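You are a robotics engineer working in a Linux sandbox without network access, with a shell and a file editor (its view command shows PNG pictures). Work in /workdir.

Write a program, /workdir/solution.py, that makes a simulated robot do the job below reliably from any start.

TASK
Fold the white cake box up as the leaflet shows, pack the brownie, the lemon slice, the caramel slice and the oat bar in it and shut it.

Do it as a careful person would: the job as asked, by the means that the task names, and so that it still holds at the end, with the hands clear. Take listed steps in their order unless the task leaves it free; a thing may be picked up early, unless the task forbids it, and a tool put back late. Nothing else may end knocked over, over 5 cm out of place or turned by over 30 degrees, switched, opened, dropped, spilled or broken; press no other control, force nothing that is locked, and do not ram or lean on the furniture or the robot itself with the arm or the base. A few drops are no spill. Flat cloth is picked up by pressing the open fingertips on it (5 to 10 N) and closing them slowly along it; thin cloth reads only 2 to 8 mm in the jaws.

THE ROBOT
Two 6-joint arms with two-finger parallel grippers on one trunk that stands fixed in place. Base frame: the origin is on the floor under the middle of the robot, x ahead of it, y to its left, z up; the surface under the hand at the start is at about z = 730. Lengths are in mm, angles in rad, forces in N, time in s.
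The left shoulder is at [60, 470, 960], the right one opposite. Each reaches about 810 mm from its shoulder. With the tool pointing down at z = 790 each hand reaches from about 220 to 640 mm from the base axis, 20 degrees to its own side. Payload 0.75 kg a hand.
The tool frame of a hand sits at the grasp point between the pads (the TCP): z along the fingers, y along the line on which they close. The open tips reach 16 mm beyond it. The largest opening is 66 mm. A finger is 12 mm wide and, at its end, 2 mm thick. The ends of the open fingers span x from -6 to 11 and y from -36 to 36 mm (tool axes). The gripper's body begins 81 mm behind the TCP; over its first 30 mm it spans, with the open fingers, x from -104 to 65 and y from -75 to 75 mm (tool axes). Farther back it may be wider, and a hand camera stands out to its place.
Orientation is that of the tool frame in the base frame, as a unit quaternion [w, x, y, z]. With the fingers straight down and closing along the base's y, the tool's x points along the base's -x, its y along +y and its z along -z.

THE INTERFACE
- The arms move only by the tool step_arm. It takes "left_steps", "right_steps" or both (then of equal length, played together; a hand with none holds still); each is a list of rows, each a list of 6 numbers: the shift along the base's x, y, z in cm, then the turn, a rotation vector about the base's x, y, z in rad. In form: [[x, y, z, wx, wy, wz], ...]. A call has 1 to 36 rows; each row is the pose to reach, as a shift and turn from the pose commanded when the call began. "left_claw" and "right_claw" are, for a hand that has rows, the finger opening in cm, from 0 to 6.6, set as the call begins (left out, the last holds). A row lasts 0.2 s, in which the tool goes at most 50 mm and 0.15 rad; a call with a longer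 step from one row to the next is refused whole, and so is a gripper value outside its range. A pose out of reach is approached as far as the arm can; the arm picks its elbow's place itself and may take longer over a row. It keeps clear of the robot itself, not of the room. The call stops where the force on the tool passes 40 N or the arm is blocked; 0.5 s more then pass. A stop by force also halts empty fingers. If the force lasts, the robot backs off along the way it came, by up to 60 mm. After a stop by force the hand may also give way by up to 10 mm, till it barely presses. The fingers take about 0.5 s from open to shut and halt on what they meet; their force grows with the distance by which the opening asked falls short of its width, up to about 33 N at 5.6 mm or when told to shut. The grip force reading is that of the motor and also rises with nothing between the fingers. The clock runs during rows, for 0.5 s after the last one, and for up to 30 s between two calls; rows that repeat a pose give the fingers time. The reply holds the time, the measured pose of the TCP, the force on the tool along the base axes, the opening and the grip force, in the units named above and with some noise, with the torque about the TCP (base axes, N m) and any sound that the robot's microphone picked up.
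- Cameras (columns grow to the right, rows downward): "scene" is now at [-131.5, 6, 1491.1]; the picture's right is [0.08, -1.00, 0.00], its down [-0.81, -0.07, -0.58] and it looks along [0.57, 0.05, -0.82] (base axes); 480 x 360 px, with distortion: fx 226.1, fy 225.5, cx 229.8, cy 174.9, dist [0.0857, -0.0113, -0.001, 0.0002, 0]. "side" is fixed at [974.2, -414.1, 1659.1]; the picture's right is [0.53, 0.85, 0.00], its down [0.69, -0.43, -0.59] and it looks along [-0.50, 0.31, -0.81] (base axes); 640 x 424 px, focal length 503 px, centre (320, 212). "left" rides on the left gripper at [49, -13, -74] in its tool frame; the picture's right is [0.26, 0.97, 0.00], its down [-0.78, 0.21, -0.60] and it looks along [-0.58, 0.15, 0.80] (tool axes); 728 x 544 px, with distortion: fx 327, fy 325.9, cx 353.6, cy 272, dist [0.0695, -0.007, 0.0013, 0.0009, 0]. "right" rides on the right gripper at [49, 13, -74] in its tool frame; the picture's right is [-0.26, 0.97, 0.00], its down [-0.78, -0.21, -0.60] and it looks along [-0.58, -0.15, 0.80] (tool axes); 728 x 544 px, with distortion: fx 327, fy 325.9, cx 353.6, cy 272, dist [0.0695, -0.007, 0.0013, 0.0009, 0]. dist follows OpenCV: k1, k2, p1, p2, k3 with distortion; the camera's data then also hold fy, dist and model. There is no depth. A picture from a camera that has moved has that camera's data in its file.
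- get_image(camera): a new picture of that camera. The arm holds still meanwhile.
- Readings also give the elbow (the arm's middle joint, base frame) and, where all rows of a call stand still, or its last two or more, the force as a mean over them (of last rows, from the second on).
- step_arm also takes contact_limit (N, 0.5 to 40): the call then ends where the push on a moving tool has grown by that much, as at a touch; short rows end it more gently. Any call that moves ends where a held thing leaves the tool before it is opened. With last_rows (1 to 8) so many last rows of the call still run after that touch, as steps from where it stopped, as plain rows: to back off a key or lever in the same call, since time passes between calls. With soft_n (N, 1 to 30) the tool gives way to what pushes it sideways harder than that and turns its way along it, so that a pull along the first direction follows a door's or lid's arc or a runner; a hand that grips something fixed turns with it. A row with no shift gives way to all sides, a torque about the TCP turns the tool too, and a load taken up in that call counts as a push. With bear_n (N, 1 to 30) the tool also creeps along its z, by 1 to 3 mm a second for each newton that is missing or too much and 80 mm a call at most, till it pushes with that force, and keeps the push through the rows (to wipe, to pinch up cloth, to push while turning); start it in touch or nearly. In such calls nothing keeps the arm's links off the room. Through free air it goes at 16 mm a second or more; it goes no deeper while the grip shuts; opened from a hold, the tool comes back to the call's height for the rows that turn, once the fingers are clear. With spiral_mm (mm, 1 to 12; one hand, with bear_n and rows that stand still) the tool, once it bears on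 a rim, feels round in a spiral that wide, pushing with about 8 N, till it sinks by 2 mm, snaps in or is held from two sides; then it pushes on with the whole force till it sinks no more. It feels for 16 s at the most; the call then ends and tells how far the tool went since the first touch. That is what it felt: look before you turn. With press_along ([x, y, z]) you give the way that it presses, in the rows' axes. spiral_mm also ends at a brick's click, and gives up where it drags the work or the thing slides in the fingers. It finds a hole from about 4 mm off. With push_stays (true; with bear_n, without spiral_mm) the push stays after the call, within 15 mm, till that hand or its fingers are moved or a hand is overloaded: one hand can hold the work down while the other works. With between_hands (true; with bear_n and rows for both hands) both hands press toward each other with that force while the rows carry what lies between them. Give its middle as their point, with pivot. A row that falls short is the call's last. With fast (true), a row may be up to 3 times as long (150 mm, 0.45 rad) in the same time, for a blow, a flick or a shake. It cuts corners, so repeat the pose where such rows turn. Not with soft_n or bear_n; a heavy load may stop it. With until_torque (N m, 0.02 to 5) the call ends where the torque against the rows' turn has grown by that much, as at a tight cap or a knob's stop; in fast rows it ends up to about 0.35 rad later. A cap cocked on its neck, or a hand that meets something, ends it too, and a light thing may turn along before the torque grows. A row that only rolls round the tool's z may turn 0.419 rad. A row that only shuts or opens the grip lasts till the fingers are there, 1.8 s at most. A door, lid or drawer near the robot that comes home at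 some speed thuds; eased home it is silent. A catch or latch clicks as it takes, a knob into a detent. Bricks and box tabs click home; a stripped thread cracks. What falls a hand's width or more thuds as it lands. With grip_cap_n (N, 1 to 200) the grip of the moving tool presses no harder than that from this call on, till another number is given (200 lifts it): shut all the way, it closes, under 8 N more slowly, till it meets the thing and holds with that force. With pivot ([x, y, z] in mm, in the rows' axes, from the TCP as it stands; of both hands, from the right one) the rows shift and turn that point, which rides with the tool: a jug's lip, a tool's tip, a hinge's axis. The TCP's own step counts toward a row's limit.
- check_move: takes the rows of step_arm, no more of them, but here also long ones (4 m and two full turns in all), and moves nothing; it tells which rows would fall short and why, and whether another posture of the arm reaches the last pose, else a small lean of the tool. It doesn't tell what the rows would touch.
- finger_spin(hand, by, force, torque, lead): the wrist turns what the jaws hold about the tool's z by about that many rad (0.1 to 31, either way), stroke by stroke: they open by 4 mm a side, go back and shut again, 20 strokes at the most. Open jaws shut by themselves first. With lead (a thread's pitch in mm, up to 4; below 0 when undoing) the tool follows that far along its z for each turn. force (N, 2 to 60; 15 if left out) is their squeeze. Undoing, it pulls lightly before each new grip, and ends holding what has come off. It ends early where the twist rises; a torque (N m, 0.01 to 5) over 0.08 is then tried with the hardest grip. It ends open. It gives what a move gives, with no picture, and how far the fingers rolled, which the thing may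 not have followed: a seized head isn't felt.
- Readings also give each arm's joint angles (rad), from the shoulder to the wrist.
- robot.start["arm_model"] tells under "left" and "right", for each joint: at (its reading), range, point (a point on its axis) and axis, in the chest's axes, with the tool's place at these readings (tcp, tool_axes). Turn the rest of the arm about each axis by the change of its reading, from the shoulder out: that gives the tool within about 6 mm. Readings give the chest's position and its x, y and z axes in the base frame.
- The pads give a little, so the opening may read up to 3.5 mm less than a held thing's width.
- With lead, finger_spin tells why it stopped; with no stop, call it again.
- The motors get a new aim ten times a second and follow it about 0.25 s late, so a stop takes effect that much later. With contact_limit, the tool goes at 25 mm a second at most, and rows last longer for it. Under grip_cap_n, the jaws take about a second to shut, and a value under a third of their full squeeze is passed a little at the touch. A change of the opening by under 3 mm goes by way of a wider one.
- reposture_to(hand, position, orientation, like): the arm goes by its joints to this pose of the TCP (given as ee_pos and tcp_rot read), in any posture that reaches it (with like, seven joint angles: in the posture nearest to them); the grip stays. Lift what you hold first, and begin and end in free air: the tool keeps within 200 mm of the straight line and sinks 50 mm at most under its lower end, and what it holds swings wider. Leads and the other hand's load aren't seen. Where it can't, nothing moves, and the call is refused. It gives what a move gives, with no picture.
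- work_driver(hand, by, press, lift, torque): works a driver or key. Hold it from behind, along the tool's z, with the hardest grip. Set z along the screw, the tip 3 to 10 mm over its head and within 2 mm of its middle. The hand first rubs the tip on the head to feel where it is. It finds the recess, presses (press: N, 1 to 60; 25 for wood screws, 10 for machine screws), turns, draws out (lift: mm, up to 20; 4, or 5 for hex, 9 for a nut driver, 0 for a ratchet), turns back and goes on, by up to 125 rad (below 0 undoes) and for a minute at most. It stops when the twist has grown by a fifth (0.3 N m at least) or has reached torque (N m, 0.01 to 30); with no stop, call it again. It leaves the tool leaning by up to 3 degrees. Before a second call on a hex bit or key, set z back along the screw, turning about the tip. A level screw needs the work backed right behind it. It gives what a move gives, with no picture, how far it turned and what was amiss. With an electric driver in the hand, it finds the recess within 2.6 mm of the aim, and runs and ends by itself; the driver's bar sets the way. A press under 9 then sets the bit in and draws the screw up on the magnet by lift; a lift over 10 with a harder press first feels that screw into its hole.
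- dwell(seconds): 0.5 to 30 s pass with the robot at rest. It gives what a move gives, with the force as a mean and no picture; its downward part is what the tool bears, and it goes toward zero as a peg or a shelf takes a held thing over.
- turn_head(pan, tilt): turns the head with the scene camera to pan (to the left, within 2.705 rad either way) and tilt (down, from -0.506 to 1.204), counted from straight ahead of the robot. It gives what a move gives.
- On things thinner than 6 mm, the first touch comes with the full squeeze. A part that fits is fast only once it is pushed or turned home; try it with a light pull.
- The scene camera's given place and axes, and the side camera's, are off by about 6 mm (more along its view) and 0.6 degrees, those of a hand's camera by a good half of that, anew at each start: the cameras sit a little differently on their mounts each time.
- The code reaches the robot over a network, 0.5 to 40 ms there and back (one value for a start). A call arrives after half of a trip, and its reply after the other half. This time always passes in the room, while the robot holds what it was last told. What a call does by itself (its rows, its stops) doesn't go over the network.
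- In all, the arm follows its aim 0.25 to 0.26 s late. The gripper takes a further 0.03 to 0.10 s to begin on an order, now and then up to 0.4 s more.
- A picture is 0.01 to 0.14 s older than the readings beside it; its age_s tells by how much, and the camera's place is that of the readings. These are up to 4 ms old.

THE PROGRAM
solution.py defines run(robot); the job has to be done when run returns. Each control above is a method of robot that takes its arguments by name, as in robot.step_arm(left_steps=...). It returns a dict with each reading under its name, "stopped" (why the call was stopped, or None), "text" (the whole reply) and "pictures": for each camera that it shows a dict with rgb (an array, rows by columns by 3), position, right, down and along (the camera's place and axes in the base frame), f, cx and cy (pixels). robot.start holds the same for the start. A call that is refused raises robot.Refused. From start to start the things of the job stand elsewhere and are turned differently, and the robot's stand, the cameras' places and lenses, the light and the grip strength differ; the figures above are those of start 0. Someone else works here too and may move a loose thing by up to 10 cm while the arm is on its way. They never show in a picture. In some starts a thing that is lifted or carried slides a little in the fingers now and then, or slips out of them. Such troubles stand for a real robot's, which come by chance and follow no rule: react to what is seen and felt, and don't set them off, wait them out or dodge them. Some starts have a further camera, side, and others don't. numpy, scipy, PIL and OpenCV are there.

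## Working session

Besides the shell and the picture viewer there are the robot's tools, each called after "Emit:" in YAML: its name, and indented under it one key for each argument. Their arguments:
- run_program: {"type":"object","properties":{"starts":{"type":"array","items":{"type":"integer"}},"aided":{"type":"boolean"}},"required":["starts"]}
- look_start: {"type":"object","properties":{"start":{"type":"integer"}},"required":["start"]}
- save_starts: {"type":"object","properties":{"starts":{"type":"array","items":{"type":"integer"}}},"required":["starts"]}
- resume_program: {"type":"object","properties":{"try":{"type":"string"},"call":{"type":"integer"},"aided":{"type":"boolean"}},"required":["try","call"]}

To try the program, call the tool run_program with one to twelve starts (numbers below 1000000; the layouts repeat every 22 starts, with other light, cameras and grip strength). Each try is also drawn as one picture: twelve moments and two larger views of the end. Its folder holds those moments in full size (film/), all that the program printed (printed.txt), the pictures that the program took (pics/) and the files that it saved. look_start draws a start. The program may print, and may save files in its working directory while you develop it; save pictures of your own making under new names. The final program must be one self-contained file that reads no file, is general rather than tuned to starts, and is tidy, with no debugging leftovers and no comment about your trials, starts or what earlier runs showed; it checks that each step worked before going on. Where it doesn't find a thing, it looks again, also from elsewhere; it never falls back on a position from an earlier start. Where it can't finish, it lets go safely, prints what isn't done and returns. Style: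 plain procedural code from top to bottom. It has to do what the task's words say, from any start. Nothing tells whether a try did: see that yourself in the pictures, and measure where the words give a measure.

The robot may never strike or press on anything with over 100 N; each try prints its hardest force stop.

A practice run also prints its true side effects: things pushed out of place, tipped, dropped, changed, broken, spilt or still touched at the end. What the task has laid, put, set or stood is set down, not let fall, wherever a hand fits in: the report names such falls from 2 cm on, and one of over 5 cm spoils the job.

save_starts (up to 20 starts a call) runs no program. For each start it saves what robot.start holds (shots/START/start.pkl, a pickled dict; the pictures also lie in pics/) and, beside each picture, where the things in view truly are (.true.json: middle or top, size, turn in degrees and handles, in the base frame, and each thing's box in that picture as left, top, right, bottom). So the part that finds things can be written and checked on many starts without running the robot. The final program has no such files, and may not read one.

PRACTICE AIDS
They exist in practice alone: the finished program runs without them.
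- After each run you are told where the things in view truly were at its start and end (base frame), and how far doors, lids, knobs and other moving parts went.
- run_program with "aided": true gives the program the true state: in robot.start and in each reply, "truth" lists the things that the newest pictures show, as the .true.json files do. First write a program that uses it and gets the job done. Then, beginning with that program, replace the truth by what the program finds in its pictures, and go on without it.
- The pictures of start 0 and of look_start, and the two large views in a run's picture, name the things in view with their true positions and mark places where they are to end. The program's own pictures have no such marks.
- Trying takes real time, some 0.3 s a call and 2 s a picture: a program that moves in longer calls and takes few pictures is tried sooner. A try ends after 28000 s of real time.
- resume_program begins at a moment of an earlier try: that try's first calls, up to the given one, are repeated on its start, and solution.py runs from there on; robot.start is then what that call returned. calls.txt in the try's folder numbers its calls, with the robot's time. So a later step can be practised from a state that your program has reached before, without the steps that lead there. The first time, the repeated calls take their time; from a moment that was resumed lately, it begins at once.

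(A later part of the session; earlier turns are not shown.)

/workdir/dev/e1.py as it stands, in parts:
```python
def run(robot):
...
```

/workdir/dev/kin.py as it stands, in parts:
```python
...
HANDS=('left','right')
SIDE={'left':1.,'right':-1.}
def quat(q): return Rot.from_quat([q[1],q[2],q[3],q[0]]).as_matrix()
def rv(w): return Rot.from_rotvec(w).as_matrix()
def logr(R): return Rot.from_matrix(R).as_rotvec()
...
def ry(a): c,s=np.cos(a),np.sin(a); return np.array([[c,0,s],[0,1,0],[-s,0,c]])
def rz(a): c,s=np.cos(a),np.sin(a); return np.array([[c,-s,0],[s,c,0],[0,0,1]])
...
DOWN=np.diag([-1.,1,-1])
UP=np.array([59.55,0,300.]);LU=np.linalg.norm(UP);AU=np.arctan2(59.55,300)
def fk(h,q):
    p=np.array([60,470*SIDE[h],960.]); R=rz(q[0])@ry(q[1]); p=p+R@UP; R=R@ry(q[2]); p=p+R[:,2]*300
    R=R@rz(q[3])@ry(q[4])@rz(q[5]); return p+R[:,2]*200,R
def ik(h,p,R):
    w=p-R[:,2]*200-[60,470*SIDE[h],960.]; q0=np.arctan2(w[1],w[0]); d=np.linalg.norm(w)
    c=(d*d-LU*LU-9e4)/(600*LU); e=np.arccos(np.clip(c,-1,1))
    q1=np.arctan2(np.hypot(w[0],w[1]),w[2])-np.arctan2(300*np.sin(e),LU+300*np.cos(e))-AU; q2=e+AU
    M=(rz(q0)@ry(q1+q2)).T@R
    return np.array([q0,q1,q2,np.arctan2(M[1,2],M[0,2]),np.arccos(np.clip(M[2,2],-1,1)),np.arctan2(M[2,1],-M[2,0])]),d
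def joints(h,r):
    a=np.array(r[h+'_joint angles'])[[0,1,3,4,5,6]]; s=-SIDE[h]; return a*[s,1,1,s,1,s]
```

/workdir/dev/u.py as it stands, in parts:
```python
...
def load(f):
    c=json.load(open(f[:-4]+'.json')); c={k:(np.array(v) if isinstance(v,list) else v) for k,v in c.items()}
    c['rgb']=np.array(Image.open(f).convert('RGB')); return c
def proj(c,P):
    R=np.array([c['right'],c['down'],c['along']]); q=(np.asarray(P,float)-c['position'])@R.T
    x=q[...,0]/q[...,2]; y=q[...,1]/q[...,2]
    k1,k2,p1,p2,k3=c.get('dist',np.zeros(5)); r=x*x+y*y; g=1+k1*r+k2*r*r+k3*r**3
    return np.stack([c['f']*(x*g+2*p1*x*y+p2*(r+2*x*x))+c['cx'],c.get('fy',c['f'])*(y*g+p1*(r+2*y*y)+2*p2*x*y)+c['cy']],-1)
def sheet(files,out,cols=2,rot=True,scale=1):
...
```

View /workdir/pics/a.png

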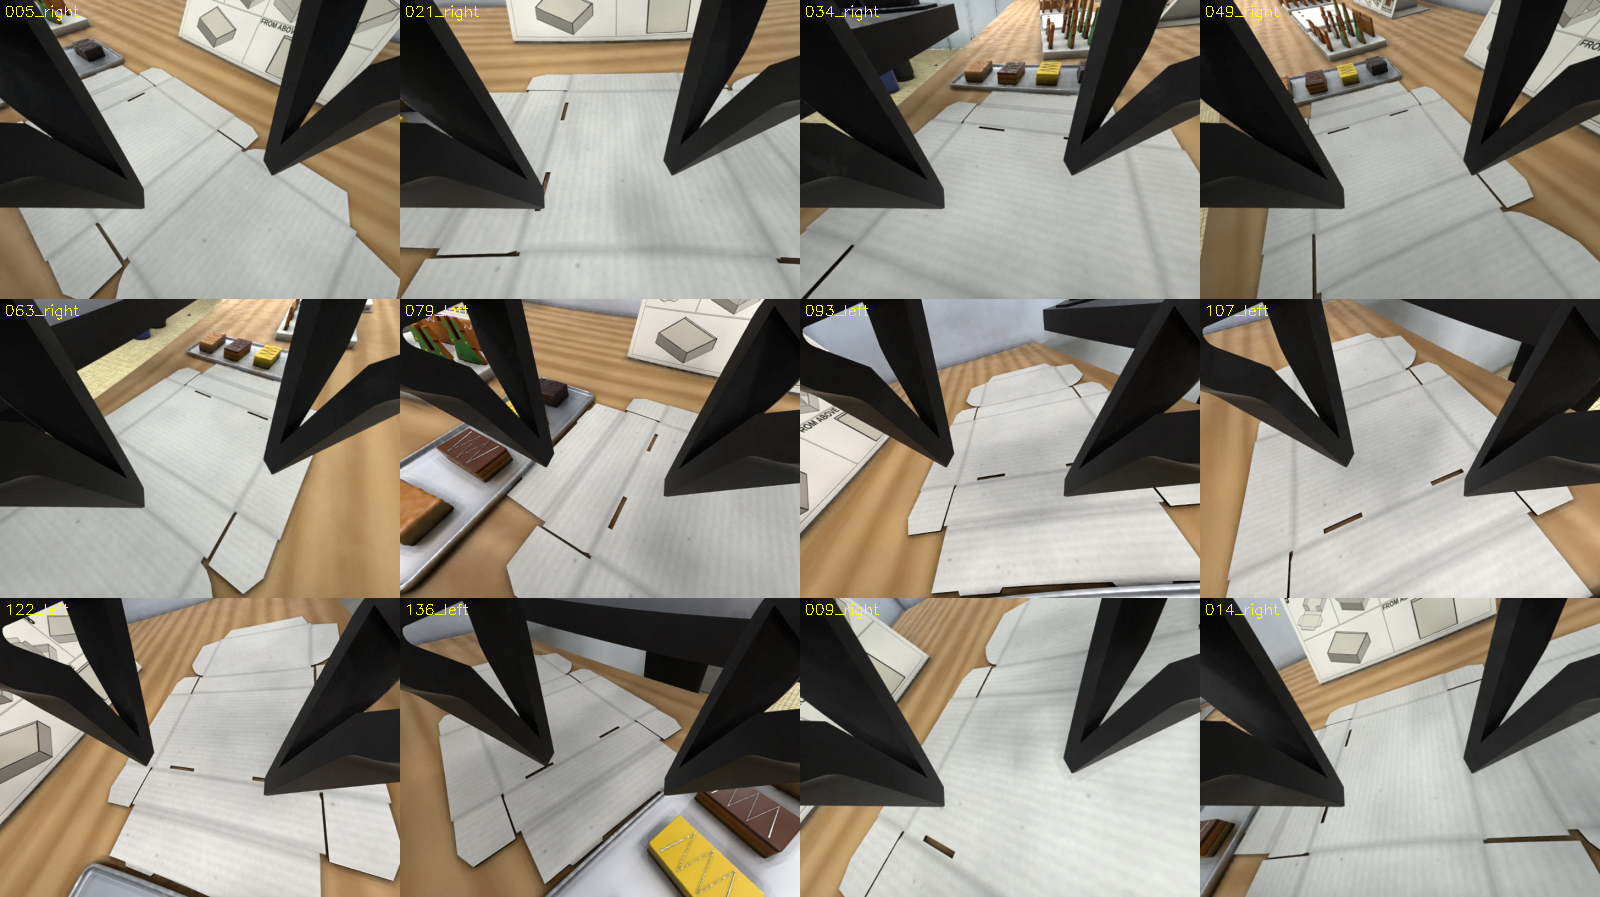

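```bash
cd /workdir && cat > dev/flat.py <<'EOF'
from u import *
from kin import *
from scipy.optimize import least_squares
from scipy.ndimage import map_coordinates, gaussian_filter
half=[(0,193),(38,193),(40,195.5),(72,195.5),(74,193),(96,193),(99,144.5),(99,138),(103,138),None,(104.5,142.5),(141,142.5),(151,123),(151,85),(152.7,85),(152.7,-85),(151,-85),(151,-123),(141,-141.5),(104.5,-141.5),None,(98,-143),(110,-148),(119,-156),(140,-191),(140,-278),(97,-293),(97,-301),(92,-301),(81,-344),(0,-344),None,
 (38,82),(38,77.5),(74,77.5),(74,82),(38,82)]
def samples(half,step=5):
    P=[];N=[]
    for a,b in zip(half,half[1:]):
        if a is None or b is None: continue
        a=np.array(a,float);b=np.array(b,float);L=np.linalg.norm(b-a)
        if L<4: continue
        n=max(1,int(L/step));t=(b-a)/L
        for i in range(n):
            for s in(1,-1):
                P.append((a+(b-a)*(i+.5)/n)*[s,1]);N.append(np.array([-t[1],t[0]])*[s,1])
    return np.c_[P,np.zeros(len(P))],np.c_[N,np.zeros(len(P))]
P0,N0=samples(half)
def moved(c,x):
    R=rv(x[3:]);d=dict(c);d['position']=c['position']+x[:3]
    for k in('right','down','along'): d[k]=R@c[k]
    return d
def fit(c,o,a,dbg=None):
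    P=P0@rz(a).T+[o[0],o[1],732.8];N=N0@rz(a).T
    P[np.sum((c['position']-P)*N,1)>0,2]=730
    im=c['rgb'].astype(float);B=gaussian_filter(im[...,2],.7);w=np.percentile(B,85)
    dark=cv2.morphologyEx((im.max(2)<.45*w).astype(np.uint8),cv2.MORPH_OPEN,np.ones((11,11)));dark=cv2.dilate(dark,np.ones((9,9)))
    x=np.zeros(6)
    for rng in(35,25,16,10,6,4,3):
        d=moved(c,x);uv=proj(d,P);T=np.cross(N,[0,0,1]);t=proj(d,P+T)-uv;n=np.c_[-t[:,1],t[:,0]];n/=np.linalg.norm(n,axis=1)[:,None];n*=np.sign(np.sum(n*(proj(d,P+N)-uv),1))[:,None]
        s=np.arange(-rng-1,rng+1.1,.5);q=uv[:,None]+n[:,None]*s[:,None]
        v=map_coordinates(B,[q[...,1],q[...,0]],order=1,mode='nearest');m=map_coordinates(dark,[q[...,1],q[...,0]],order=0,cval=1)
        g=(v[:,:-4]-v[:,4:])*(m[:,2:-2]==0)/w;ss=s[2:-2]
        k=np.argmax(g*(1-.5*(ss/rng)**2),1);k=np.clip(k,1,len(ss)-2);i=np.arange(len(P))
        ok=(g[i,k]>.1)&(m[:,len(s)//2]==0)&((P-d['position'])@d['along']>30)
        den=g[i,k-1]-2*g[i,k]+g[i,k+1];off=ss[k]+.25*np.clip((g[i,k-1]-g[i,k+1])/np.minimum(den,-1e-6),-2,2)
        tg=uv+n*off[:,None]
        f=lambda x:np.r_[np.sum((proj(moved(c,x),P[ok])-tg[ok])*n[ok],1),x[:3]/60*rng,x[3:]/.5*rng]
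        r=least_squares(f,x,loss='cauchy',f_scale=rng/5,x_scale=[1,1,1,.005,.005,.005]);x=r.x
    if dbg is not None:
        v=c['rgb'].copy()
        for p in proj(moved(c,x),P[ok]): cv2.circle(v,tuple(int(round(z)) for z in p),1,(255,0,0),-1)
        dbg.append(v)
    return x,ok.sum(),np.median(abs(r.fun)),dark
if __name__=='__main__':
    acc=[];out={}
    for run,o,a in(('005_start11',(416,4),-10.2),('005_start13',(426,-54),9.5)):
        L=pickle.load(open(f'runs/{run}/cal.pkl','rb'));dbg=[];out[run]=[]
        for h,p,R,r,c in L:
            x,n,e,dark=fit(c,o,a*D,dbg);pm=np.array(r[h+'_ee_pos']);dp=c['position']+x[:3]+rv(x[3:])@(pm-c['position'])-pm
            print(h,n,round(e,2),np.round(dp,1),np.round(x[3:]/D,1),np.round(quat(r[h+'_tcp_rot']).T@x[3:]/D,1),np.round(joints(h,r),2))
            out[run].append((x,n,e))
            if e<.6:
                X,Y=np.meshgrid(np.arange(170,-170,-1/3),np.arange(220,-370,-1/3),indexing='ij');W=np.stack([X,Y,X*0],-1)@rz(a*D).T+[*o,732]
                d=moved(c,x);uv=proj(d,W).astype(np.float32);B=c['rgb'][...,2].astype(np.float32);B/=np.percentile(B,85)
                wt=(1-cv2.remap(dark,uv[...,0],uv[...,1],0,borderValue=1))*((d['position'][2]-732)/np.linalg.norm(W-d['position'],axis=2)**2)**4
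                acc.append((cv2.remap(B,uv[...,0],uv[...,1],1)*wt,wt)); acc=[tuple(np.sum(acc,0))]
        sheet(dbg[::4][:9],'pics/a.png',3,scale=.7)
    s,w=acc[0];s=s[:510]+s[::-1][np.r_[0,0:509]];w=w[:510]+w[::-1][np.r_[0,0:509]]
    v=np.clip(s/(w+1e-30)*230,0,255).astype(np.uint8);v=np.dstack([v]*3);np.save('dev/mean.npy',s/(w+1e-30))
    for p in P0: 
        if p[0]>0: v[int(round((170-p[0])*3)),int(round((220-p[1])*3))]=(255,0,0)
    Image.fromarray(v).save('pics/r.png');pickle.dump(out,open('dev/fits.pkl','wb'))
EOF
python3 dev/flat.py
```

```text
right 186 0.16 [ 4.3  6.2 -5.5] [-1.6 -1.9 -2.4] [2.5 0.  2.4] [ 0.79  0.34  1.71  0.01  1.11 -0.1 ]
right 105 0.12 [ 3.   2.1 -6.1] [ 0.4 -1.9 -2.1] [-1.8 -1.4  1.8] [ 1.04  0.85  1.16 -0.34  0.82  2.29]
right 131 0.16 [ 1.7  6.4 -6.3] [-0.8 -0.7 -1.9] [ 1.1 -1.2  1.5] [0.98 0.47 1.73 0.2  0.6  0.72]
right 110 0.13 [ 4.1  3.8 -8.4] [-1.3 -1.8 -1.8] [2.2 0.  1.7] [ 0.72  0.62  1.51  0.09  0.99 -0.33]
right 106 0.15 [ 4.   1.6 -5.7] [-0.7 -2.  -2.6] [ 1.1 -1.9  2.5] [ 1.08  0.97  0.83 -0.03  1.3   0.94]
right 157 0.12 [ 1.7 13.  -1.9] [ 1.1 -1.6 -1.2] [ 1.5 -0.6  1.6] [ 0.98  0.5   1.89 -0.89  0.61  0.3 ]
right 205 0.15 [-2.7 10.3 -4.5] [-0.  -0.2 -1.5] [0.2 0.9 1.2] [ 0.6   0.39  1.84  0.16  0.39 -1.79]
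right 132 0.11 [-4.1 10.6 -4.1] [-0.5 -0.2 -1.7] [0.5 1.1 1.4] [ 0.81  0.57  1.73  0.27  0.39 -1.31]
right 98 0.15 [-3.2  6.  -6.9] [-2.  -1.1 -2.5] [0.8 2.2 2.4] [ 0.78  0.82  1.13  0.27  1.13 -1.32]
right 124 0.16 [ 2.9  5.1 -5.6] [-0.4  0.8 -1.1] [ 0.7 -0.1  1.3] [0.7  0.2  2.26 1.05 0.28 0.1 ]
right 219 0.16 [ 0.3  9.2 -4. ] [-0.1 -0.8 -1.6] [0.8 0.9 1.4] [ 0.58  0.3   1.98 -0.11  0.5  -1.22]
right 121 0.16 [ 3.1  5.6 -6.9] [-1.4 -0.9 -1.9] [ 1.8 -0.6  1.7] [0.82 0.38 1.91 0.27 0.71 0.19]
right 175 0.18 [ 1.4  7.6 -5.8] [-1.8 -1.3 -2.4] [2.  1.3 2.2] [ 0.74  0.46  1.57  0.15  1.06 -0.64]
right 159 0.13 [ 1.4  5.3 -6.5] [-2.1 -0.4 -1.9] [2.  0.7 2. ] [ 0.63  0.29  1.92  0.4   0.88 -0.46]
right 133 0.13 [-3.8  4.5 -6.2] [-1.5 -2.  -2.8] [0.  2.6 2.7] [ 0.78  0.79  1.03  0.03  1.29 -1.77]
right 200 0.25 [ 3.9  5.5 -5.8] [-1.5 -1.5 -2. ] [2.2 0.2 1.9] [ 0.7   0.13  2.04  0.09  0.91 -0.26]
right 166 0.12 [-2.   6.1 -6.6] [-2.  -1.5 -2.7] [0.  2.5 2.7] [ 0.64  0.76  1.04  0.09  1.35 -1.68]
right 108 0.09 [ 0.9  7.  -4.3] [-1.8 -0.7 -2.2] [2.  0.8 2. ] [ 0.67  0.51  1.72  0.24  0.8  -0.44]
right 212 0.2 [ 2.7  6.  -5.9] [-1.9 -1.7 -2.3] [2.  1.4 2.4] [ 0.61  0.35  1.72  0.03  1.12 -0.77]
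right 129 0.16 [-4.1  6.6 -6.2] [-1.6 -1.1 -2.7] [0.3 2.4 2.4] [ 0.76  0.87  0.98  0.2   1.12 -1.56]
left 121 0.15 [-5.3 -7.1  1. ] [ 0.4 -2.7 -3.3] [ 0.  -2.7  3.4] [-0.89  0.52  1.56  0.02  1.04 -1.01]
left 114 0.19 [ -9.4 -10.5   2.3] [-0.  -2.3 -3.9] [ 0.9 -1.   4.3] [-0.97  0.44  1.93 -0.1   0.48 -1.16]
left 154 0.21 [-5. -8.  3.] [ 0.1 -2.4 -2.7] [-0.3 -2.4  2.7] [-1.03  0.6   1.35  0.01  1.19 -0.96]
left 209 0.12 [-3.6 -1.5 -1.4] [ 1.5 -2.5 -3.2] [-1.8  1.3  3.7] [-0.58  0.54  1.68 -0.3   0.84  1.03]
left 244 0.2 [-2.6 -2.6 -0.3] [ 1.6 -2.6 -3.1] [-1.   1.6  3.9] [-0.57  0.48  1.69 -0.28  0.69  1.59]
left 258 0.18 [-4.1  0.1 -2.5] [ 2.1 -2.2 -3.2] [-0.   1.5  4.2] [-0.39  0.46  1.89 -0.7   0.52  2.11]
left 188 0.2 [-7.  -4.5 -2.1] [ 0.9 -2.8 -3.5] [-1.6 -0.1  4.3] [-0.72  0.4   1.98 -0.44  0.52  0.74]
left 218 0.16 [-6.5 -4.4 -1.8] [ 0.9 -2.9 -3.6] [-1.8 -0.6  4.3] [-0.69  0.34  2.02 -0.26  0.55  0.51]
left 206 0.15 [-0.7 -4.3  1.5] [ 0.8 -2.8 -3.1] [-1.4  2.3  3.3] [-0.77  0.62  1.43 -0.03  0.99  1.58]
left 136 0.12 [-3.  -7.7  0.9] [ 0.7 -2.4 -3.8] [-2.1 -1.   3.9] [-0.76  0.58  1.67  0.21  0.73  0.29]
left 291 0.2 [-12.4  -9.1  -0.2] [ 0.8 -0.5 -4.5] [ 0.4 -1.7  4.2] [-0.78  0.28  2.32  1.96  0.14 -0.83]
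left 106 0.1 [ -7.9 -14.6   5.7] [-0.3 -2.  -3.7] [ 2.8 -0.1  3.2] [-1.13  0.8   1.26  0.51  0.97 -2.22]
left 232 0.15 [-2.1 -5.5  3.1] [ 0.8 -2.6 -3.4] [-2.5  0.3  3.5] [-0.8   0.46  1.65  0.2   0.88  0.73]
left 286 0.16 [ -8.5 -10.    1.8] [ 0.4 -1.5 -4.4] [-0.6 -1.7  4.3] [-0.75  0.28  2.23  0.91  0.2   0.06]
left 214 0.19 [-3.2 -4.9  0.6] [ 0.8 -2.8 -3.4] [-0.8  1.4  4.1] [-0.74  0.49  1.77 -0.28  0.59  1.83]
left 252 0.19 [-2.4 -4.8  2. ] [ 0.9 -2.5 -3.4] [-2.2  0.4  3.7] [-0.74  0.39  1.78  0.07  0.79  0.79]
left 248 0.18 [ 0.2 -1.4 -1.2] [ 1.7 -2.6 -2.8] [0.5 2.8 3. ] [-0.51  0.62  1.38 -0.19  1.14  2.16]
left 160 0.13 [-5.3 -4.7 -0.8] [ 1.1 -2.5 -3.4] [-1.4  0.3  4.2] [-0.67  0.53  1.8  -0.38  0.56  0.86]
left 209 0.2 [-3.8 -0.5 -2.2] [ 1.6 -2.6 -3. ] [-0.7  2.1  3.7] [-0.55  0.7   1.5  -0.43  0.83  1.66]
left 164 0.16 [ -8.5 -12.2   0.4] [ 0.  -1.8 -4.4] [-0.7 -2.6  3.9] [-0.93  0.48  1.99  0.82  0.53 -0.52]
right 225 0.17 [-4.1  0.6  3.7] [0.5 0.9 2.2] [-1.   0.3 -2.2] [ 0.7   0.24  1.85  0.01  1.06 -0.11]
right 113 0.12 [ 4.  -2.7  3.6] [-1.5  0.2  1.5] [ 0.7 -0.6 -2. ] [ 0.98  0.74  1.4  -0.38  0.72  2.37]
right 148 0.15 [-1.1 -0.5  3.6] [-0.2 -0.4  2. ] [-0.1  0.3 -2. ] [0.91 0.36 1.9  0.22 0.54 0.7 ]
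right 84 0.09 [-3.6  0.3  4.2] [0.5 0.9 2. ] [-1.1  0.2 -2. ] [ 0.62  0.53  1.68  0.08  0.91 -0.34]
right 117 0.15 [0.1 0.5 3. ] [-0.   0.7  2.3] [-0.1  0.7 -2.3] [ 1.01  0.79  1.19 -0.03  1.12  0.95]
right 148 0.11 [-3.1 -4.   0.2] [-1.7  0.6  1.1] [-0.3  1.  -1.9] [ 0.91  0.43  2.02 -0.96  0.58  0.41]
right 204 0.12 [-3.3 -7.5  0.2] [-0.9  0.5  1.9] [-0.9 -0.6 -1.9] [ 0.51  0.3   1.99  0.18  0.33 -1.84]
right 125 0.13 [-4.1 -5.7  1.4] [-0.6  0.2  2. ] [-0.9 -0.1 -1.9] [ 0.73  0.48  1.91  0.34  0.31 -1.4 ]
right 115 0.1 [-2.5 -5.4  4.4] [0.6 0.8 2.5] [-1.1 -0.8 -2.3] [ 0.69  0.68  1.41  0.29  1.   -1.39]
right 183 0.22 [0.8 1.1 5.3] [ 0.  -1.1  1.6] [-0.6  0.1 -1.9] [ 0.6   0.13  2.37  1.21  0.26 -0.06]
right 205 0.18 [-5.1 -4.5  0.7] [-0.6  0.8  1.9] [-1.  -0.3 -1.9] [ 0.47  0.23  2.1  -0.12  0.45 -1.22]
right 169 0.14 [-2.3  1.1  5. ] [0.4 0.1 2.1] [-0.6  0.4 -2. ] [0.72 0.3  2.06 0.29 0.65 0.14]
right 158 0.12 [-4.8 -1.3  4.1] [0.6 0.7 2.2] [-1.1 -0.2 -2.1] [ 0.65  0.35  1.74  0.16  1.   -0.67]
right 192 0.16 [-2.8 -0.1  5.9] [1.1 0.1 2.1] [-1.2 -0.  -2.1] [ 0.52  0.19  2.07  0.42  0.84 -0.51]
right 152 0.22 [-2.8 -6.   3.9] [0.1 1.2 2.4] [-0.7 -1.  -2.3] [ 0.68  0.64  1.32  0.03  1.16 -1.78]
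right 220 0.18 [-4.6 -0.1  3.2] [0.7 0.6 2.2] [-1.   0.1 -2.1] [ 0.58  0.04  2.17  0.09  0.88 -0.28]
right 179 0.13 [-2.4 -5.2  4.4] [0.5 1.3 2.5] [-0.9 -1.2 -2.5] [ 0.54  0.62  1.3   0.09  1.23 -1.7 ]
right 99 0.11 [-3.9  0.2  5. ] [0.5 0.5 2. ] [-1.   0.2 -1.8] [ 0.58  0.42  1.87  0.25  0.74 -0.47]
right 204 0.12 [-4.8 -1.2  3.8] [0.9 1.  2.2] [-1.2 -0.4 -2.2] [ 0.5   0.25  1.87  0.03  1.07 -0.78]
right 127 0.09 [-3.3 -6.7  4. ] [0.  0.6 2.3] [-0.9 -0.8 -2.1] [ 0.68  0.71  1.29  0.22  0.97 -1.61]
left 118 0.23 [-7.4  0.   1.3] [ 0.2  0.  -1.7] [-0.2  0.   1.7] [-0.94  0.66  1.3   0.03  1.16 -0.99]
left 128 0.25 [-6.9 -0.8 -0.1] [ 0.5 -0.5 -1.5] [-0.2 -0.2  1.6] [-1.02  0.57  1.7  -0.07  0.59 -1.18]
left 143 0.1 [-6.9  1.1  2. ] [ 0.1  0.2 -1.6] [-0.1  0.2  1.6] [-1.06  0.79  1.    0.01  1.35 -0.94]
left 253 0.15 [0.7 6.8 1.1] [-0.2 -0.5 -1.4] [-0.2 -0.2  1.5] [-0.66  0.66  1.44 -0.27  0.94  0.96]
left 211 0.13 [4.  6.2 1.1] [-0.2 -0.7 -1.2] [-0.4 -0.2  1.4] [-0.64  0.62  1.44 -0.25  0.79  1.52]
left 242 0.18 [ 4.4  7.  -0.1] [-0.1 -0.9 -1.1] [-0.5 -0.2  1.3] [-0.48  0.57  1.7  -0.59  0.58  1.96]
left 124 0.29 [-6.9  1.1 -2.4] [ 1.1 -0.6 -1. ] [-0.7 -0.2  1.4] [-1.04  0.45  1.86  0.38  0.56 -1.1 ]
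left 204 0.16 [-5.1  4.1  0.4] [ 0.1 -0.3 -1.5] [-0.2 -0.1  1.5] [-1.    0.39  1.71 -0.04  1.01 -0.27]
left 233 0.14 [-1.4  6.5  0.8] [ 0.1 -0.6 -1.2] [-0.1 -0.   1.3] [-0.79  0.5   1.77 -0.36  0.61  0.62]
left 218 0.16 [-2.1  6.7  1.1] [ 0.2 -0.4 -1.3] [-0.1 -0.   1.4] [-0.76  0.45  1.83 -0.22  0.62  0.46]
left 229 0.2 [6.1 3.2 2.3] [-0.4 -0.1 -1.6] [-0.4 -0.4  1.6] [-0.83  0.8   1.1  -0.02  1.14  1.56]
left 182 0.18 [-0.3  6.5  1.5] [ 0.2 -0.1 -1.4] [-0.  -0.1  1.4] [-0.82  0.71  1.44  0.19  0.84  0.33]
left 262 0.16 [2.8 7.8 1.5] [ 0.5 -0.7 -1. ] [-0.3  0.   1.3] [-0.84  0.38  2.12  1.25  0.14 -0.13]
left 112 0.17 [-5.3 -4.4  0.1] [ 0.5  0.8 -1.4] [-0.4  0.6  1.5] [-1.16  0.99  0.9   0.46  1.12 -2.09]
left 257 0.18 [1.6 6.1 2.6] [ 0.2 -0.1 -1.5] [-0.1 -0.2  1.5] [-0.86  0.61  1.39  0.18  0.99  0.74]
left 289 0.18 [1.2 8.  1.5] [ 0.5 -0.6 -1. ] [-0.3 -0.   1.3] [-0.81  0.38  2.04  0.66  0.26  0.32]
left 217 0.16 [6.1 3.8 2. ] [-0.3 -0.6 -1.3] [-0.5 -0.2  1.4] [-0.8   0.63  1.52 -0.23  0.7   1.75]
left 276 0.19 [1.2 6.7 2. ] [ 0.1 -0.3 -1.4] [-0.2 -0.2  1.5] [-0.81  0.54  1.54  0.07  0.89  0.79]
left 242 0.27 [7.2 2.3 0.4] [-0.9 -0.2 -1.6] [-0.7 -0.4  1.7] [-0.6   0.8   1.04 -0.19  1.29  2.11]
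left 185 0.2 [0.4 6.4 0.1] [ 0.  -0.5 -1.2] [-0.1 -0.1  1.3] [-0.74  0.66  1.56 -0.32  0.66  0.78]
```

View /workdir/pics/r.png

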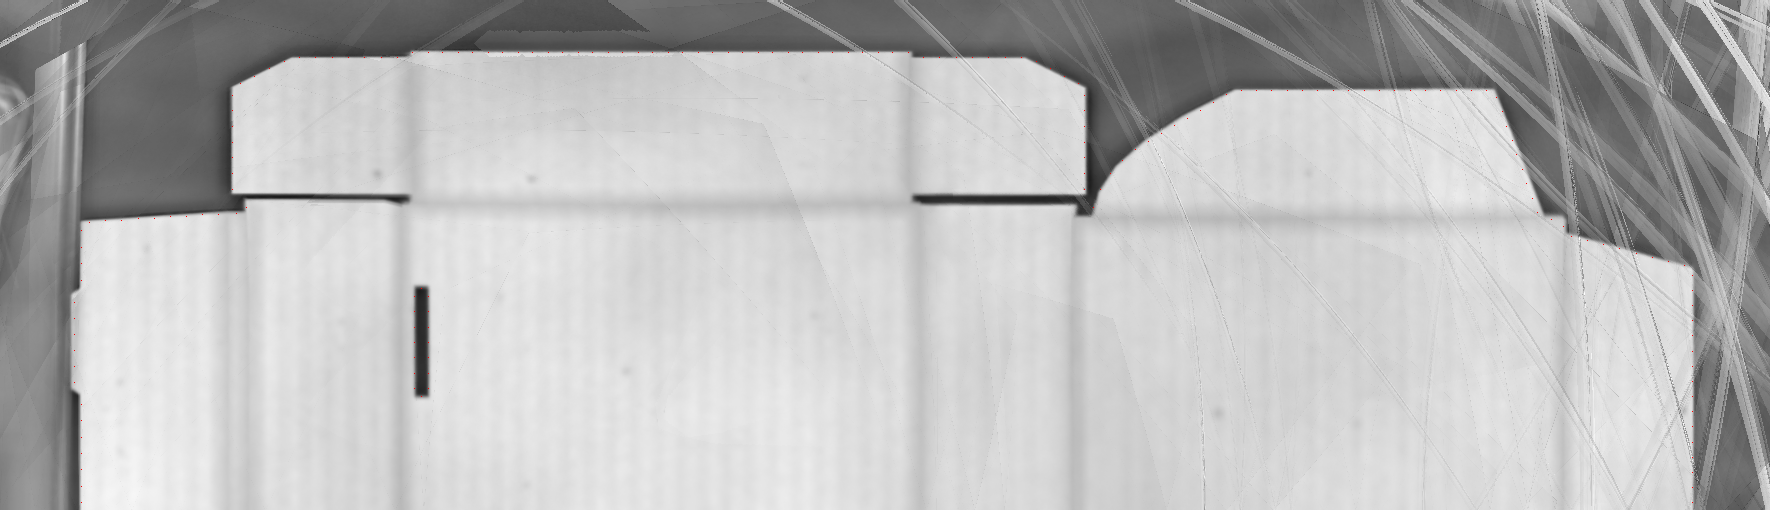

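```bash
cd /workdir && python3 - <<'EOF'
import re
s=open('dev/flat.py').read()
i=s.index('half=[');j=s.index('def samples')
s=s[:i]+'''half=[(0,193.3),(38.3,193.3),(40,196),(72,196),(73.7,193.3),(96.3,193.3),(99.7,138.6),(103.5,138.6),None,(105.3,142.7),(141,142.7),(150.8,123),(150.8,83.5),(152.8,83.5),(152.8,-84),(150.8,-84),(150.8,-121.7),(141,-142),(105.3,-142),None,(98.3,-144.3),(107,-147),(115,-152),(123.5,-162),(132,-176),(140.3,-191.5),(140.3,-278.3),(98.3,-294),(98.3,-301.7),(92.3,-301.7),(81,-344.5),(0,-344.5),None,
 (38,81.7),(38,77),(74.5,77),(74.5,81.7),(38,81.7)]
'''+s[j:]
open('dev/flat.py','w').write(s)
EOF
python3 dev/flat.py > /dev/null; cat > dev/em.py <<'EOF'
from u import *
from kin import *
from scipy.optimize import least_squares
np.set_printoptions(precision=2,suppress=True,linewidth=200)
F=pickle.load(open('dev/fits.pkl','rb'))
def grav(h,q):
    def U(q):
        R=rz(q[0])@ry(q[1]);e=R@UP;R=R@ry(q[2]);w=e+R[:,2]*300;R=R@rz(q[3])@ry(q[4])@rz(q[5])
        return 9.81e-3*(.8*.7*e[2]+.75*(e[2]*.35+w[2]*.65)+.7*(w+R@[10,0,90])[2])
    return np.array([(U(q+d)-U(q-d))/2e-4 for d in np.eye(6)*1e-4])
for run,o in(('005_start11',(416,4,732)),('005_start13',(426,-54,732))):
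  L=pickle.load(open(f'runs/{run}/cal.pkl','rb'))
  data=[]
  for (h,pc,Rc,r,c),(x,n,e) in zip(L,F[run]):
    pm=np.array(r[h+'_ee_pos']);Rm=quat(r[h+'_tcp_rot']);q=ik(h,pm,Rm)[0];qc=ik(h,pc,Rc)[0]
    C=np.array([c['right'],c['down'],c['along']]).T
    data.append((h,q,Rm.T@(c['position']-pm),Rm.T@C,c['position']+x[:3],rv(x[3:])@C,grav(h,q),qc))
  for h in HANDS: print(h,np.mean([d[2] for d in data if d[0]==h],0),np.std([d[2] for d in data if d[0]==h],0),np.mean([logr(d[3]) for d in data if d[0]==h],0)/D)
  dirs=[np.sign(d[1]-data[i-1][1]) for i,d in enumerate(data)]
  for name,use in(('off+cam',[1,1,0,0,0,0]),('+grav',[1,1,1,0,0,0]),('+base',[1,1,1,1,0,0]),('+back',[1,1,1,0,1,0]),('+sgn',[1,1,1,0,0,1])):
    sig=np.r_[[.05]*6,[4,4,4,.007,.007,.007],np.full(6,.02)*use[2],np.array([5,5,5,.01,.01,.01])*use[3],np.full(6,.01)*use[4],np.full(6,.01)*use[5]]
    def f(z,raw=False):
      res=[]
      for (h,q,t,M,pt,Ct,g,qc),dr in zip(data,dirs):
        a=z[3:].reshape(2,-1)[HANDS.index(h)]*sig
        p,R=fk(h,q+a[:6]-a[12:18]*g-a[24:30]*dr-a[30:36]*np.tanh(g/.03));S=np.array([60,470*SIDE[h],900]);p=S+rv(a[21:24])@(p-S)+a[18:21];R=rv(a[21:24])@R
        B=rz(z[2]*.01);pt=o+B@(pt-o)+[z[0]*.4,z[1]*.4,0];Ct=B@Ct
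        Rt=Ct@M.T@rv(a[9:12]).T;tt=pt-Rt@(t+a[6:9])
        res.append(np.r_[(p-tt),logr(R@Rt.T)/D])
      res=np.array(res)
      return res if raw else np.r_[(res/[.4,.4,.4,.1,.1,.1]).ravel(),z]
    z=least_squares(f,np.zeros(3+2*len(sig)),loss='soft_l1',f_scale=2,max_nfev=8).x
    print(run,name,'rms',f(z,True).std(0),z[:3])
    for a in z[3:].reshape(2,-1)*sig: print('    off',a[:6]/D,'cam',a[6:9],a[9:12]/D,'g',a[12:18]/D,*(['base',a[18:21],a[21:24]/D] if use[3] else []),*([a[24:30]/D] if use[4] else []),*([a[30:]/D] if use[5] else []))
  if run[-2:]=='11':
    for d,dr in list(zip(data,dirs))[1:14]: print((d[1]-d[7])/D,dr,d[6])
EOF
python3 dev/em.py
```

```text
left [ 48.65 -12.84 -73.63] [0.21 0.16 0.16] [-31.15 -23.99  72.42]
right [ 49.08  12.86 -74.  ] [0.29 0.53 0.22] [-25.71 -33.34 100.79]
005_start11 off+cam rms [1.25 1.21 1.11 0.15 0.22 0.17] [ 0.06 -0.04  0.17]
    off [-1.67 -0.27  0.19  2.9  -1.24 -0.03] cam [ 3.05 -1.8   0.09] [-0.05  0.06  0.01] g [ 0. -0.  0.  0. -0. -0.]
    off [ 1.    0.89 -0.66 -2.47 -0.43  4.18] cam [-3.62  0.33  1.38] [0.1  0.04 0.07] g [0. 0. 0. 0. 0. 0.]
005_start11 +grav rms [2.35 2.55 1.79 0.7  0.44 0.57] [ 0.01 -0.02  0.14]
    off [-1.31  0.    0.17  2.19 -1.06  0.93] cam [ 0.62 -0.58 -0.05] [-0.01  0.02  0.02] g [ 0.   -0.04  0.03  0.01 -0.   -0.  ]
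    off [ 0.36  0.45 -0.3  -0.55 -0.7   1.67] cam [-0.7   0.16  0.42] [0.03 0.01 0.03] g [ 0.    0.09 -0.16  0.   -0.01 -0.  ]
005_start11 +base rms [2.26 2.45 1.59 0.64 0.42 0.46] [ 0.02 -0.02  0.15]
    off [-1.25 -0.01  0.15  2.26 -1.13  0.86] cam [ 0.68 -0.64 -0.04] [-0.01  0.02  0.02] g [ 0.   -0.04  0.03  0.01 -0.   -0.  ] base [-0.68  0.15 -0.28] [ 0.04 -0.03 -0.05]
    off [ 0.28  0.47 -0.28 -0.64 -0.64  1.86] cam [-0.79  0.18  0.43] [0.04 0.01 0.03] g [ 0.    0.06 -0.14  0.   -0.   -0.  ] base [-0.3   0.91 -0.51] [-0.07 -0.04  0.01]
005_start11 +back rms [2.27 2.39 1.76 0.69 0.43 0.58] [ 0.01 -0.02  0.14]
    off [-1.33 -0.02  0.15  2.18 -1.04  0.93] cam [ 0.56 -0.59 -0.04] [-0.01  0.01  0.02] g [ 0.   -0.04  0.03  0.01 -0.   -0.  ] [-0.08  0.01 -0.03  0.02 -0.02  0.01]
    off [ 0.35  0.44 -0.31 -0.55 -0.71  1.65] cam [-0.69  0.16  0.42] [0.03 0.01 0.03] g [ 0.    0.1  -0.16  0.   -0.01 -0.  ] [ 0.03  0.03 -0.01 -0.02 -0.    0.01]
005_start11 +sgn rms [2.35 2.55 1.78 0.69 0.44 0.57] [ 0.01 -0.02  0.14]
    off [-1.31  0.    0.16  2.19 -1.06  0.93] cam [ 0.62 -0.58 -0.04] [-0.01  0.02  0.02] g [ 0.   -0.04  0.03  0.01 -0.   -0.  ] [ 0.    0.    0.01  0.03 -0.01 -0.01]
    off [ 0.35  0.44 -0.3  -0.55 -0.7   1.67] cam [-0.69  0.17  0.42] [0.03 0.01 0.03] g [ 0.    0.09 -0.15  0.   -0.01 -0.  ] [-0.    0.02 -0.01  0.01 -0.   -0.  ]
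[ 0.38 -0.53  0.98 -2.09  0.67  1.56] [ 1.  1. -1. -1. -1.  1.] [ 0.   -8.6  -3.38 -0.08 -0.2   0.03]
[ 0.11  0.24  0.64  0.34 -0.64  0.06] [-1. -1.  1.  1. -1. -1.] [ 0.   -6.71 -3.    0.1  -0.15  0.02]
[-0.57 -0.76  0.05  2.17  1.75 -1.53] [-1.  1. -1. -1.  1. -1.] [ 0.   -7.29 -2.91  0.02  0.05  0.  ]
[-0.07 -1.17  2.34  0.08 -1.25 -0.47] [ 1.  1. -1. -1.  1.  1.] [ 0.   -8.94 -3.38  0.04  0.01  0.  ]
[-0.33 -0.04 -0.46  4.19 -0.06 -4.95] [-1. -1.  1. -1. -1. -1.] [ 0.   -6.38 -2.52 -0.21  0.09 -0.04]
[-0.2   0.48 -0.87  1.22  4.32 -1.02] [-1. -1. -1.  1. -1. -1.] [ 0.   -6.4  -3.07 -0.02 -0.32 -0.03]
[-0.86 -0.79 -0.18  3.48  3.62 -3.89] [ 1.  1. -1.  1.  1.  1.] [ 0.   -7.03 -2.85  0.   -0.24 -0.02]
[-0.12  0.76 -1.9   0.82  3.85 -0.01] [-1.  1. -1. -1.  1. -1.] [ 0.   -8.4  -3.27  0.08 -0.01  0.  ]
[-0.27 -0.62  0.17 -1.41  0.21  1.48] [-1. -1.  1.  1. -1.  1.] [ 0.   -4.81 -2.49  0.13  0.    0.04]
[-0.1  -0.61 -1.55  4.42  4.38 -3.9 ] [-1.  1. -1. -1.  1. -1.] [ 0.   -5.74 -2.84 -0.07 -0.19 -0.02]
[-0.65 -1.32  0.35  1.23  0.85 -0.9 ] [ 1.  1. -1.  1.  1.  1.] [ 0.   -5.96 -2.66  0.1  -0.01  0.01]
[-0.24 -0.45 -0.24  1.72  2.06 -0.76] [-1.  1. -1. -1.  1. -1.] [ 0.   -6.78 -3.13  0.04  0.02  0.01]
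[-0.41  0.46 -0.74  1.29  1.89 -1.47] [-1. -1.  1.  1. -1.  1.] [ 0.   -5.61 -2.78  0.14  0.06  0.02]
left [ 48.68 -12.93 -73.62] [0.19 0.23 0.18] [-31.21 -23.92  72.28]
right [ 48.51  12.33 -73.86] [0.59 0.43 0.2 ] [-25.69 -33.28 100.66]
005_start13 off+cam rms [0.78 0.84 0.65 0.16 0.18 0.08] [-0.01 -0.01 -0.01]
    off [ 0.17 -0.29  0.16 -0.4  -0.05  1.84] cam [ 6.22  0.26 -0.58] [-0.15  0.06  0.02] g [ 0.  0.  0. -0.  0.  0.]
    off [-0.59 -0.3   0.1   0.95  0.86 -3.19] cam [ 0.43  2.92 -1.68] [-0.19 -0.13 -0.09] g [0. 0. 0. 0. 0. 0.]
005_start13 +grav rms [2.47 2.02 0.88 0.21 0.25 0.11] [-0.01 -0.01 -0.02]
    off [ 0.34 -0.14  0.28 -0.19 -0.11  1.84] cam [ 2.49  0.15 -0.11] [-0.04  0.01  0.03] g [ 0.   -0.04  0.06  0.   -0.02 -0.  ]
    off [-0.45 -0.43  0.06  0.86  0.94 -2.95] cam [-0.01  1.66 -0.64] [-0.09 -0.05 -0.07] g [-0.   -0.01  0.04 -0.    0.07 -0.  ]
005_start13 +base rms [1.82 1.58 0.75 0.18 0.21 0.09] [-0.   -0.01  0.03]
    off [ 0.24 -0.13  0.23 -0.3  -0.04  1.82] cam [ 3.5   0.19 -0.22] [-0.08  0.02  0.03] g [-0.   -0.02 -0.01  0.   -0.03 -0.  ] base [-0.08  1.17 -0.14] [-0.01  0.    0.01]
    off [-0.49 -0.47  0.08  0.85  0.82 -3.08] cam [ 0.16  2.46 -0.8 ] [-0.13 -0.07 -0.08] g [ 0.    0.03  0.01 -0.01  0.09 -0.  ] base [ 0.38 -0.56  0.83] [ 0.1   0.05 -0.02]
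005_start13 +back rms [2.05 1.6  0.8  0.18 0.23 0.13] [-0.01 -0.01 -0.01]
    off [ 0.31 -0.22  0.24 -0.23 -0.08  1.85] cam [ 2.92  0.15 -0.14] [-0.06  0.    0.03] g [-0.   -0.03  0.05  0.01 -0.02 -0.  ] [-0.12  0.01 -0.04 -0.04  0.03 -0.05]
    off [-0.51 -0.53  0.09  1.    0.88 -3.08] cam [ 0.15  1.88 -0.76] [-0.11 -0.06 -0.08] g [-0.   -0.    0.05  0.    0.06 -0.  ] [-0.03 -0.01  0.07 -0.01  0.03 -0.03]
005_start13 +sgn rms [2.46 2.03 0.88 0.2  0.24 0.11] [-0.01 -0.01 -0.02]
    off [ 0.34 -0.13  0.27 -0.18 -0.09  1.84] cam [ 2.43  0.14 -0.11] [-0.04  0.01  0.03] g [ 0.   -0.04  0.06  0.   -0.02 -0.  ] [-0.   -0.01  0.01 -0.01 -0.04 -0.01]
    off [-0.45 -0.41  0.06  0.87  0.96 -2.95] cam [ 0.04  1.61 -0.6 ] [-0.09 -0.05 -0.07] g [-0.   -0.01  0.04 -0.    0.06  0.  ] [-0.   -0.02  0.   -0.02  0.08  0.  ]
```

```bash
cd /workdir && sed -i "s/z=least_squares(f,np.zeros(3+2\*len(sig)),loss='soft_l1',f_scale=2,max_nfev=8).x/z=gn(f,3+2*len(sig))/; /if run\[-2:\]/,\$d" dev/em.py && sed -i "5a def gn(f,n):\n    z=np.zeros(n)\n    for i in range(2):\n        r=f(z);J=np.array([(f(z+d)-r)\/1e-3 for d in np.eye(n)*1e-3]).T;z=z-np.linalg.lstsq(J,r,rcond=None)[0]\n    return z" dev/em.py && python3 dev/em.py; python3 -c "
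import pickle
for i in (11,13):
  s=pickle.load(open(f'shots/{i}/start.pkl','rb'));print([s[h+k] for h in('left','right') for k in('_ee_pos','_tcp_rot','_wrist_force')])"
```

```text
left [ 48.65 -12.84 -73.63] [0.21 0.16 0.16] [-31.15 -23.99  72.42]
right [ 49.08  12.86 -74.  ] [0.29 0.53 0.22] [-25.71 -33.34 100.79]
005_start11 off+cam rms [1.   0.81 1.06 0.13 0.19 0.15] [ 5.7  -0.48 -0.05]
    off [-1.43  0.11 -0.31  2.78 -1.16  0.38] cam [ 3.34 -1.97 -0.55] [-0.08  0.12  0.03] g [-0.  0. -0. -0.  0.  0.]
    off [ 0.72  0.52 -0.62 -2.41 -0.18  4.  ] cam [-4.99  0.06  4.75] [0.14 0.1  0.06] g [-0.  0. -0. -0. -0.  0.]
005_start11 +grav rms [0.99 0.8  1.04 0.13 0.19 0.15] [ 5.92 -0.53 -0.09]
    off [-1.42  0.29 -0.39  2.77 -1.14  0.42] cam [ 3.37 -1.92 -0.45] [-0.08  0.11  0.03] g [-0.   -0.03  0.01  0.52  0.33 -0.45]
    off [ 0.71  0.44 -0.45 -2.41 -0.18  4.01] cam [-5.02  0.07  4.82] [0.14 0.11 0.06] g [-0.    0.01 -0.06 -0.41  0.1   0.31]
005_start11 +base rms [0.86 0.59 0.89 0.13 0.17 0.13] [ 0.18  0.   -0.34]
    off [-0.97 -1.2  -0.08  3.11 -0.91  0.82] cam [ 3.07 -0.93 -0.61] [-0.17 -0.08  0.02] g [ 0.   -0.01 -0.18 -0.64 -0.09  1.33] base [-6.68 -0.77 -0.22] [ 0.78  1.38 -0.04]
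    off [ 0.47  1.17 -0.77 -2.17 -0.22  3.83] cam [-4.95 -0.16  5.6 ] [0.05 0.09 0.08] g [ 0.   -0.03 -0.05 -0.28  0.22  0.47] base [-4.82  0.57  2.04] [-0.14 -0.27  0.02]
005_start11 +back rms [0.96 0.78 1.01 0.14 0.19 0.15] [ 5.63 -0.26 -0.05]
    off [-1.42 -0.16 -0.07  2.78 -1.12  0.4 ] cam [ 3.16 -1.96 -0.1 ] [-0.08  0.1   0.03] g [-0.    0.03 -0.07  0.68  0.16 -0.49] [-0.04  0.05  0.02 -0.04 -0.03 -0.01]
    off [ 0.73  0.49 -0.51 -2.41 -0.19  4.01] cam [-5.03  0.09  4.79] [0.14 0.11 0.06] g [ 0.    0.   -0.04 -0.16  0.07  0.38] [-0.01 -0.01 -0.   -0.03  0.01 -0.02]
005_start11 +sgn rms [0.98 0.79 1.04 0.13 0.19 0.14] [ 6.01 -0.57 -0.1 ]
    off [-1.42  0.28 -0.37  2.79 -1.12  0.43] cam [ 3.34 -1.95 -0.43] [-0.07  0.1   0.03] g [-0.   -0.02  0.01  1.56  0.79  0.15] [-0.    0.01 -0.01 -0.1  -0.07 -0.03]
    off [ 0.71  0.42 -0.42 -2.41 -0.19  4.02] cam [-5.02  0.09  4.81] [0.14 0.11 0.06] g [ 0.    0.01 -0.06 -0.74  0.12  0.06] [-0.    0.02 -0.02  0.03 -0.    0.03]
left [ 48.68 -12.93 -73.62] [0.19 0.23 0.18] [-31.21 -23.92  72.28]
right [ 48.51  12.33 -73.86] [0.59 0.43 0.2 ] [-25.69 -33.28 100.66]
005_start13 off+cam rms [0.69 0.5  0.66 0.08 0.14 0.06] [-2.14  0.52  0.03]
    off [ 0.08 -0.07  0.05 -0.42 -0.03  1.75] cam [ 7.19 -0.1  -1.97] [-0.35  0.04  0.02] g [-0. -0.  0.  0.  0.  0.]
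    off [-0.49 -0.08  0.05  0.83  0.76 -3.03] cam [ 0.91  3.32 -3.28] [-0.3  -0.29 -0.1 ] g [ 0.  0.  0.  0. -0.  0.]
005_start13 +grav rms [0.69 0.48 0.64 0.08 0.14 0.06] [-1.52  0.12 -0.01]
    off [ 0.09  0.25  0.01 -0.42 -0.    1.79] cam [ 7.16 -0.02 -2.15] [-0.35  0.02  0.02] g [-0.   -0.03 -0.02  0.09  0.11  0.26]
    off [-0.52 -0.04  0.05  0.83  0.77 -3.05] cam [ 0.93  3.3  -3.23] [-0.29 -0.28 -0.1 ] g [ 0.   -0.01 -0.01  0.09  0.19  0.02]
005_start13 +base rms [0.69 0.46 0.63 0.08 0.14 0.06] [-0.05 -0.   -0.09]
    off [ 0.05  0.28  0.03 -0.38 -0.03  1.79] cam [ 7.21 -0.02 -1.93] [-0.37  0.04  0.01] g [-0.   -0.03 -0.01  0.17  0.15  0.15] base [1.11 0.01 0.27] [-0.08 -0.    0.  ]
    off [-0.39 -0.38  0.19  0.94  0.8  -2.94] cam [ 1.09  3.52 -3.99] [-0.32 -0.29 -0.11] g [-0.    0.    0.03  0.05  0.1  -0.05] base [ 2.13  0.01 -1.69] [-0.12 -0.07 -0.02]
005_start13 +back rms [0.67 0.48 0.59 0.08 0.15 0.06] [-1.53  0.16 -0.  ]
    off [ 0.09 -0.06  0.3  -0.4   0.01  1.77] cam [ 7.11 -0.05 -2.  ] [-0.35  0.02  0.02] g [-0.    0.   -0.11  0.15  0.16  0.29] [-0.02  0.05  0.03 -0.02  0.   -0.01]
    off [-0.52  0.   -0.03  0.83  0.77 -3.04] cam [ 0.89  3.34 -3.22] [-0.3  -0.28 -0.1 ] g [-0.   -0.01  0.02  0.17  0.18  0.28] [-0.01 -0.02 -0.02  0.    0.01 -0.03]
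005_start13 +sgn rms [0.67 0.48 0.64 0.08 0.14 0.06] [-1.46  0.07  0.  ]
    off [ 0.09  0.24  0.03 -0.4   0.    1.78] cam [ 7.13 -0.04 -2.16] [-0.35  0.02  0.02] g [-0.   -0.03 -0.03  0.79  0.13  0.08] [ 0.    0.01  0.   -0.07 -0.01  0.03]
    off [-0.52 -0.03  0.06  0.84  0.78 -3.06] cam [ 0.96  3.28 -3.21] [-0.29 -0.27 -0.1 ] g [-0.   -0.01 -0.01 -0.1  -0.18  0.03] [ 0.   -0.    0.    0.02  0.07  0.  ]
[[338.1, 345.5, 998.5], [-0.009, 0.001, 1.0, 0.005], [-2.0, 1.0, 0.7], [349.0, -32.2, 952.1], [-0.007, -0.004, 1.0, -0.01], [0.7, 0.0, -0.5]]
[[431.4, 390.9, 1018.8], [-0.011, 0.001, 1.0, 0.003], [-0.3, -0.6, 0.9], [286.6, -14.9, 994.3], [-0.005, -0.004, 1.0, -0.01], [-0.2, 0.5, 0.6]]
```

```bash
cd /workdir && cat > dev/e2.py <<'EOF'
def run(robot):
    s=robot.start
    cmd={}
    log=[]
    for h in HANDS:
        p=np.array([400,300*SIDE[h],950.])
        r=robot.reposture_to(hand=h,position=list(p),orientation=[0,0,1,0]); cmd[h]=[p,DOWN]
        print(r['text'])
    rng=np.random.default_rng(0)
    for it in range(150):
        rows={};Q={}
        big=it%3==0
        n=12 if big else int(rng.integers(1,6)); hold=int(rng.choice([0,2,5]))
        for h in HANDS:
            while 1:
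                if big:
                    p=np.array([rng.uniform(300,560),SIDE[h]*rng.uniform(130,300),rng.uniform(860,900)])
                    S=np.array([60,470*SIDE[h]]); az=np.arctan2(*(p[:2]-S)[::-1])+rng.uniform(-1,1)
                    R=rz(az)@ry(-rng.uniform(0,45)*D)@rz(rng.uniform(-1,1))@DOWN
                else:
                    k=rng.choice([.3,1,3]);p=cmd[h][0]+rng.normal(size=3)*4*k;R=rv(rng.normal(size=3)*.01*k)@cmd[h][1]
                d=p-cmd[h][0]; w=logr(R@cmd[h][1].T)
                if ik(h,p,R)[1]<590 and np.linalg.norm(w)/n<.14 and np.linalg.norm(d)/n<45: break
            rows[h+'_steps']=[list(d/10*min(1,(i+1)/n))+list(w*min(1,(i+1)/n)) for i in range(n+hold)]
            Q[h]=[ik(h,cmd[h][0]+np.array(x[:3])*10,rv(x[3:])@cmd[h][1])[0] for x in [[0]*6]+rows[h+'_steps']]
            cmd[h]=[p,R]
        r=robot.step_arm(**rows)
        if 'reach' in r['text'] or r['stopped']: print(it,r['text']);break
        log.append((Q,{k:v for k,v in r.items() if k!='pictures'},n,hold))
    pickle.dump(log,open('log.pkl','wb'))
EOF
cat dev/kin.py dev/e2.py > solution.py
```

```text
(no output)
```

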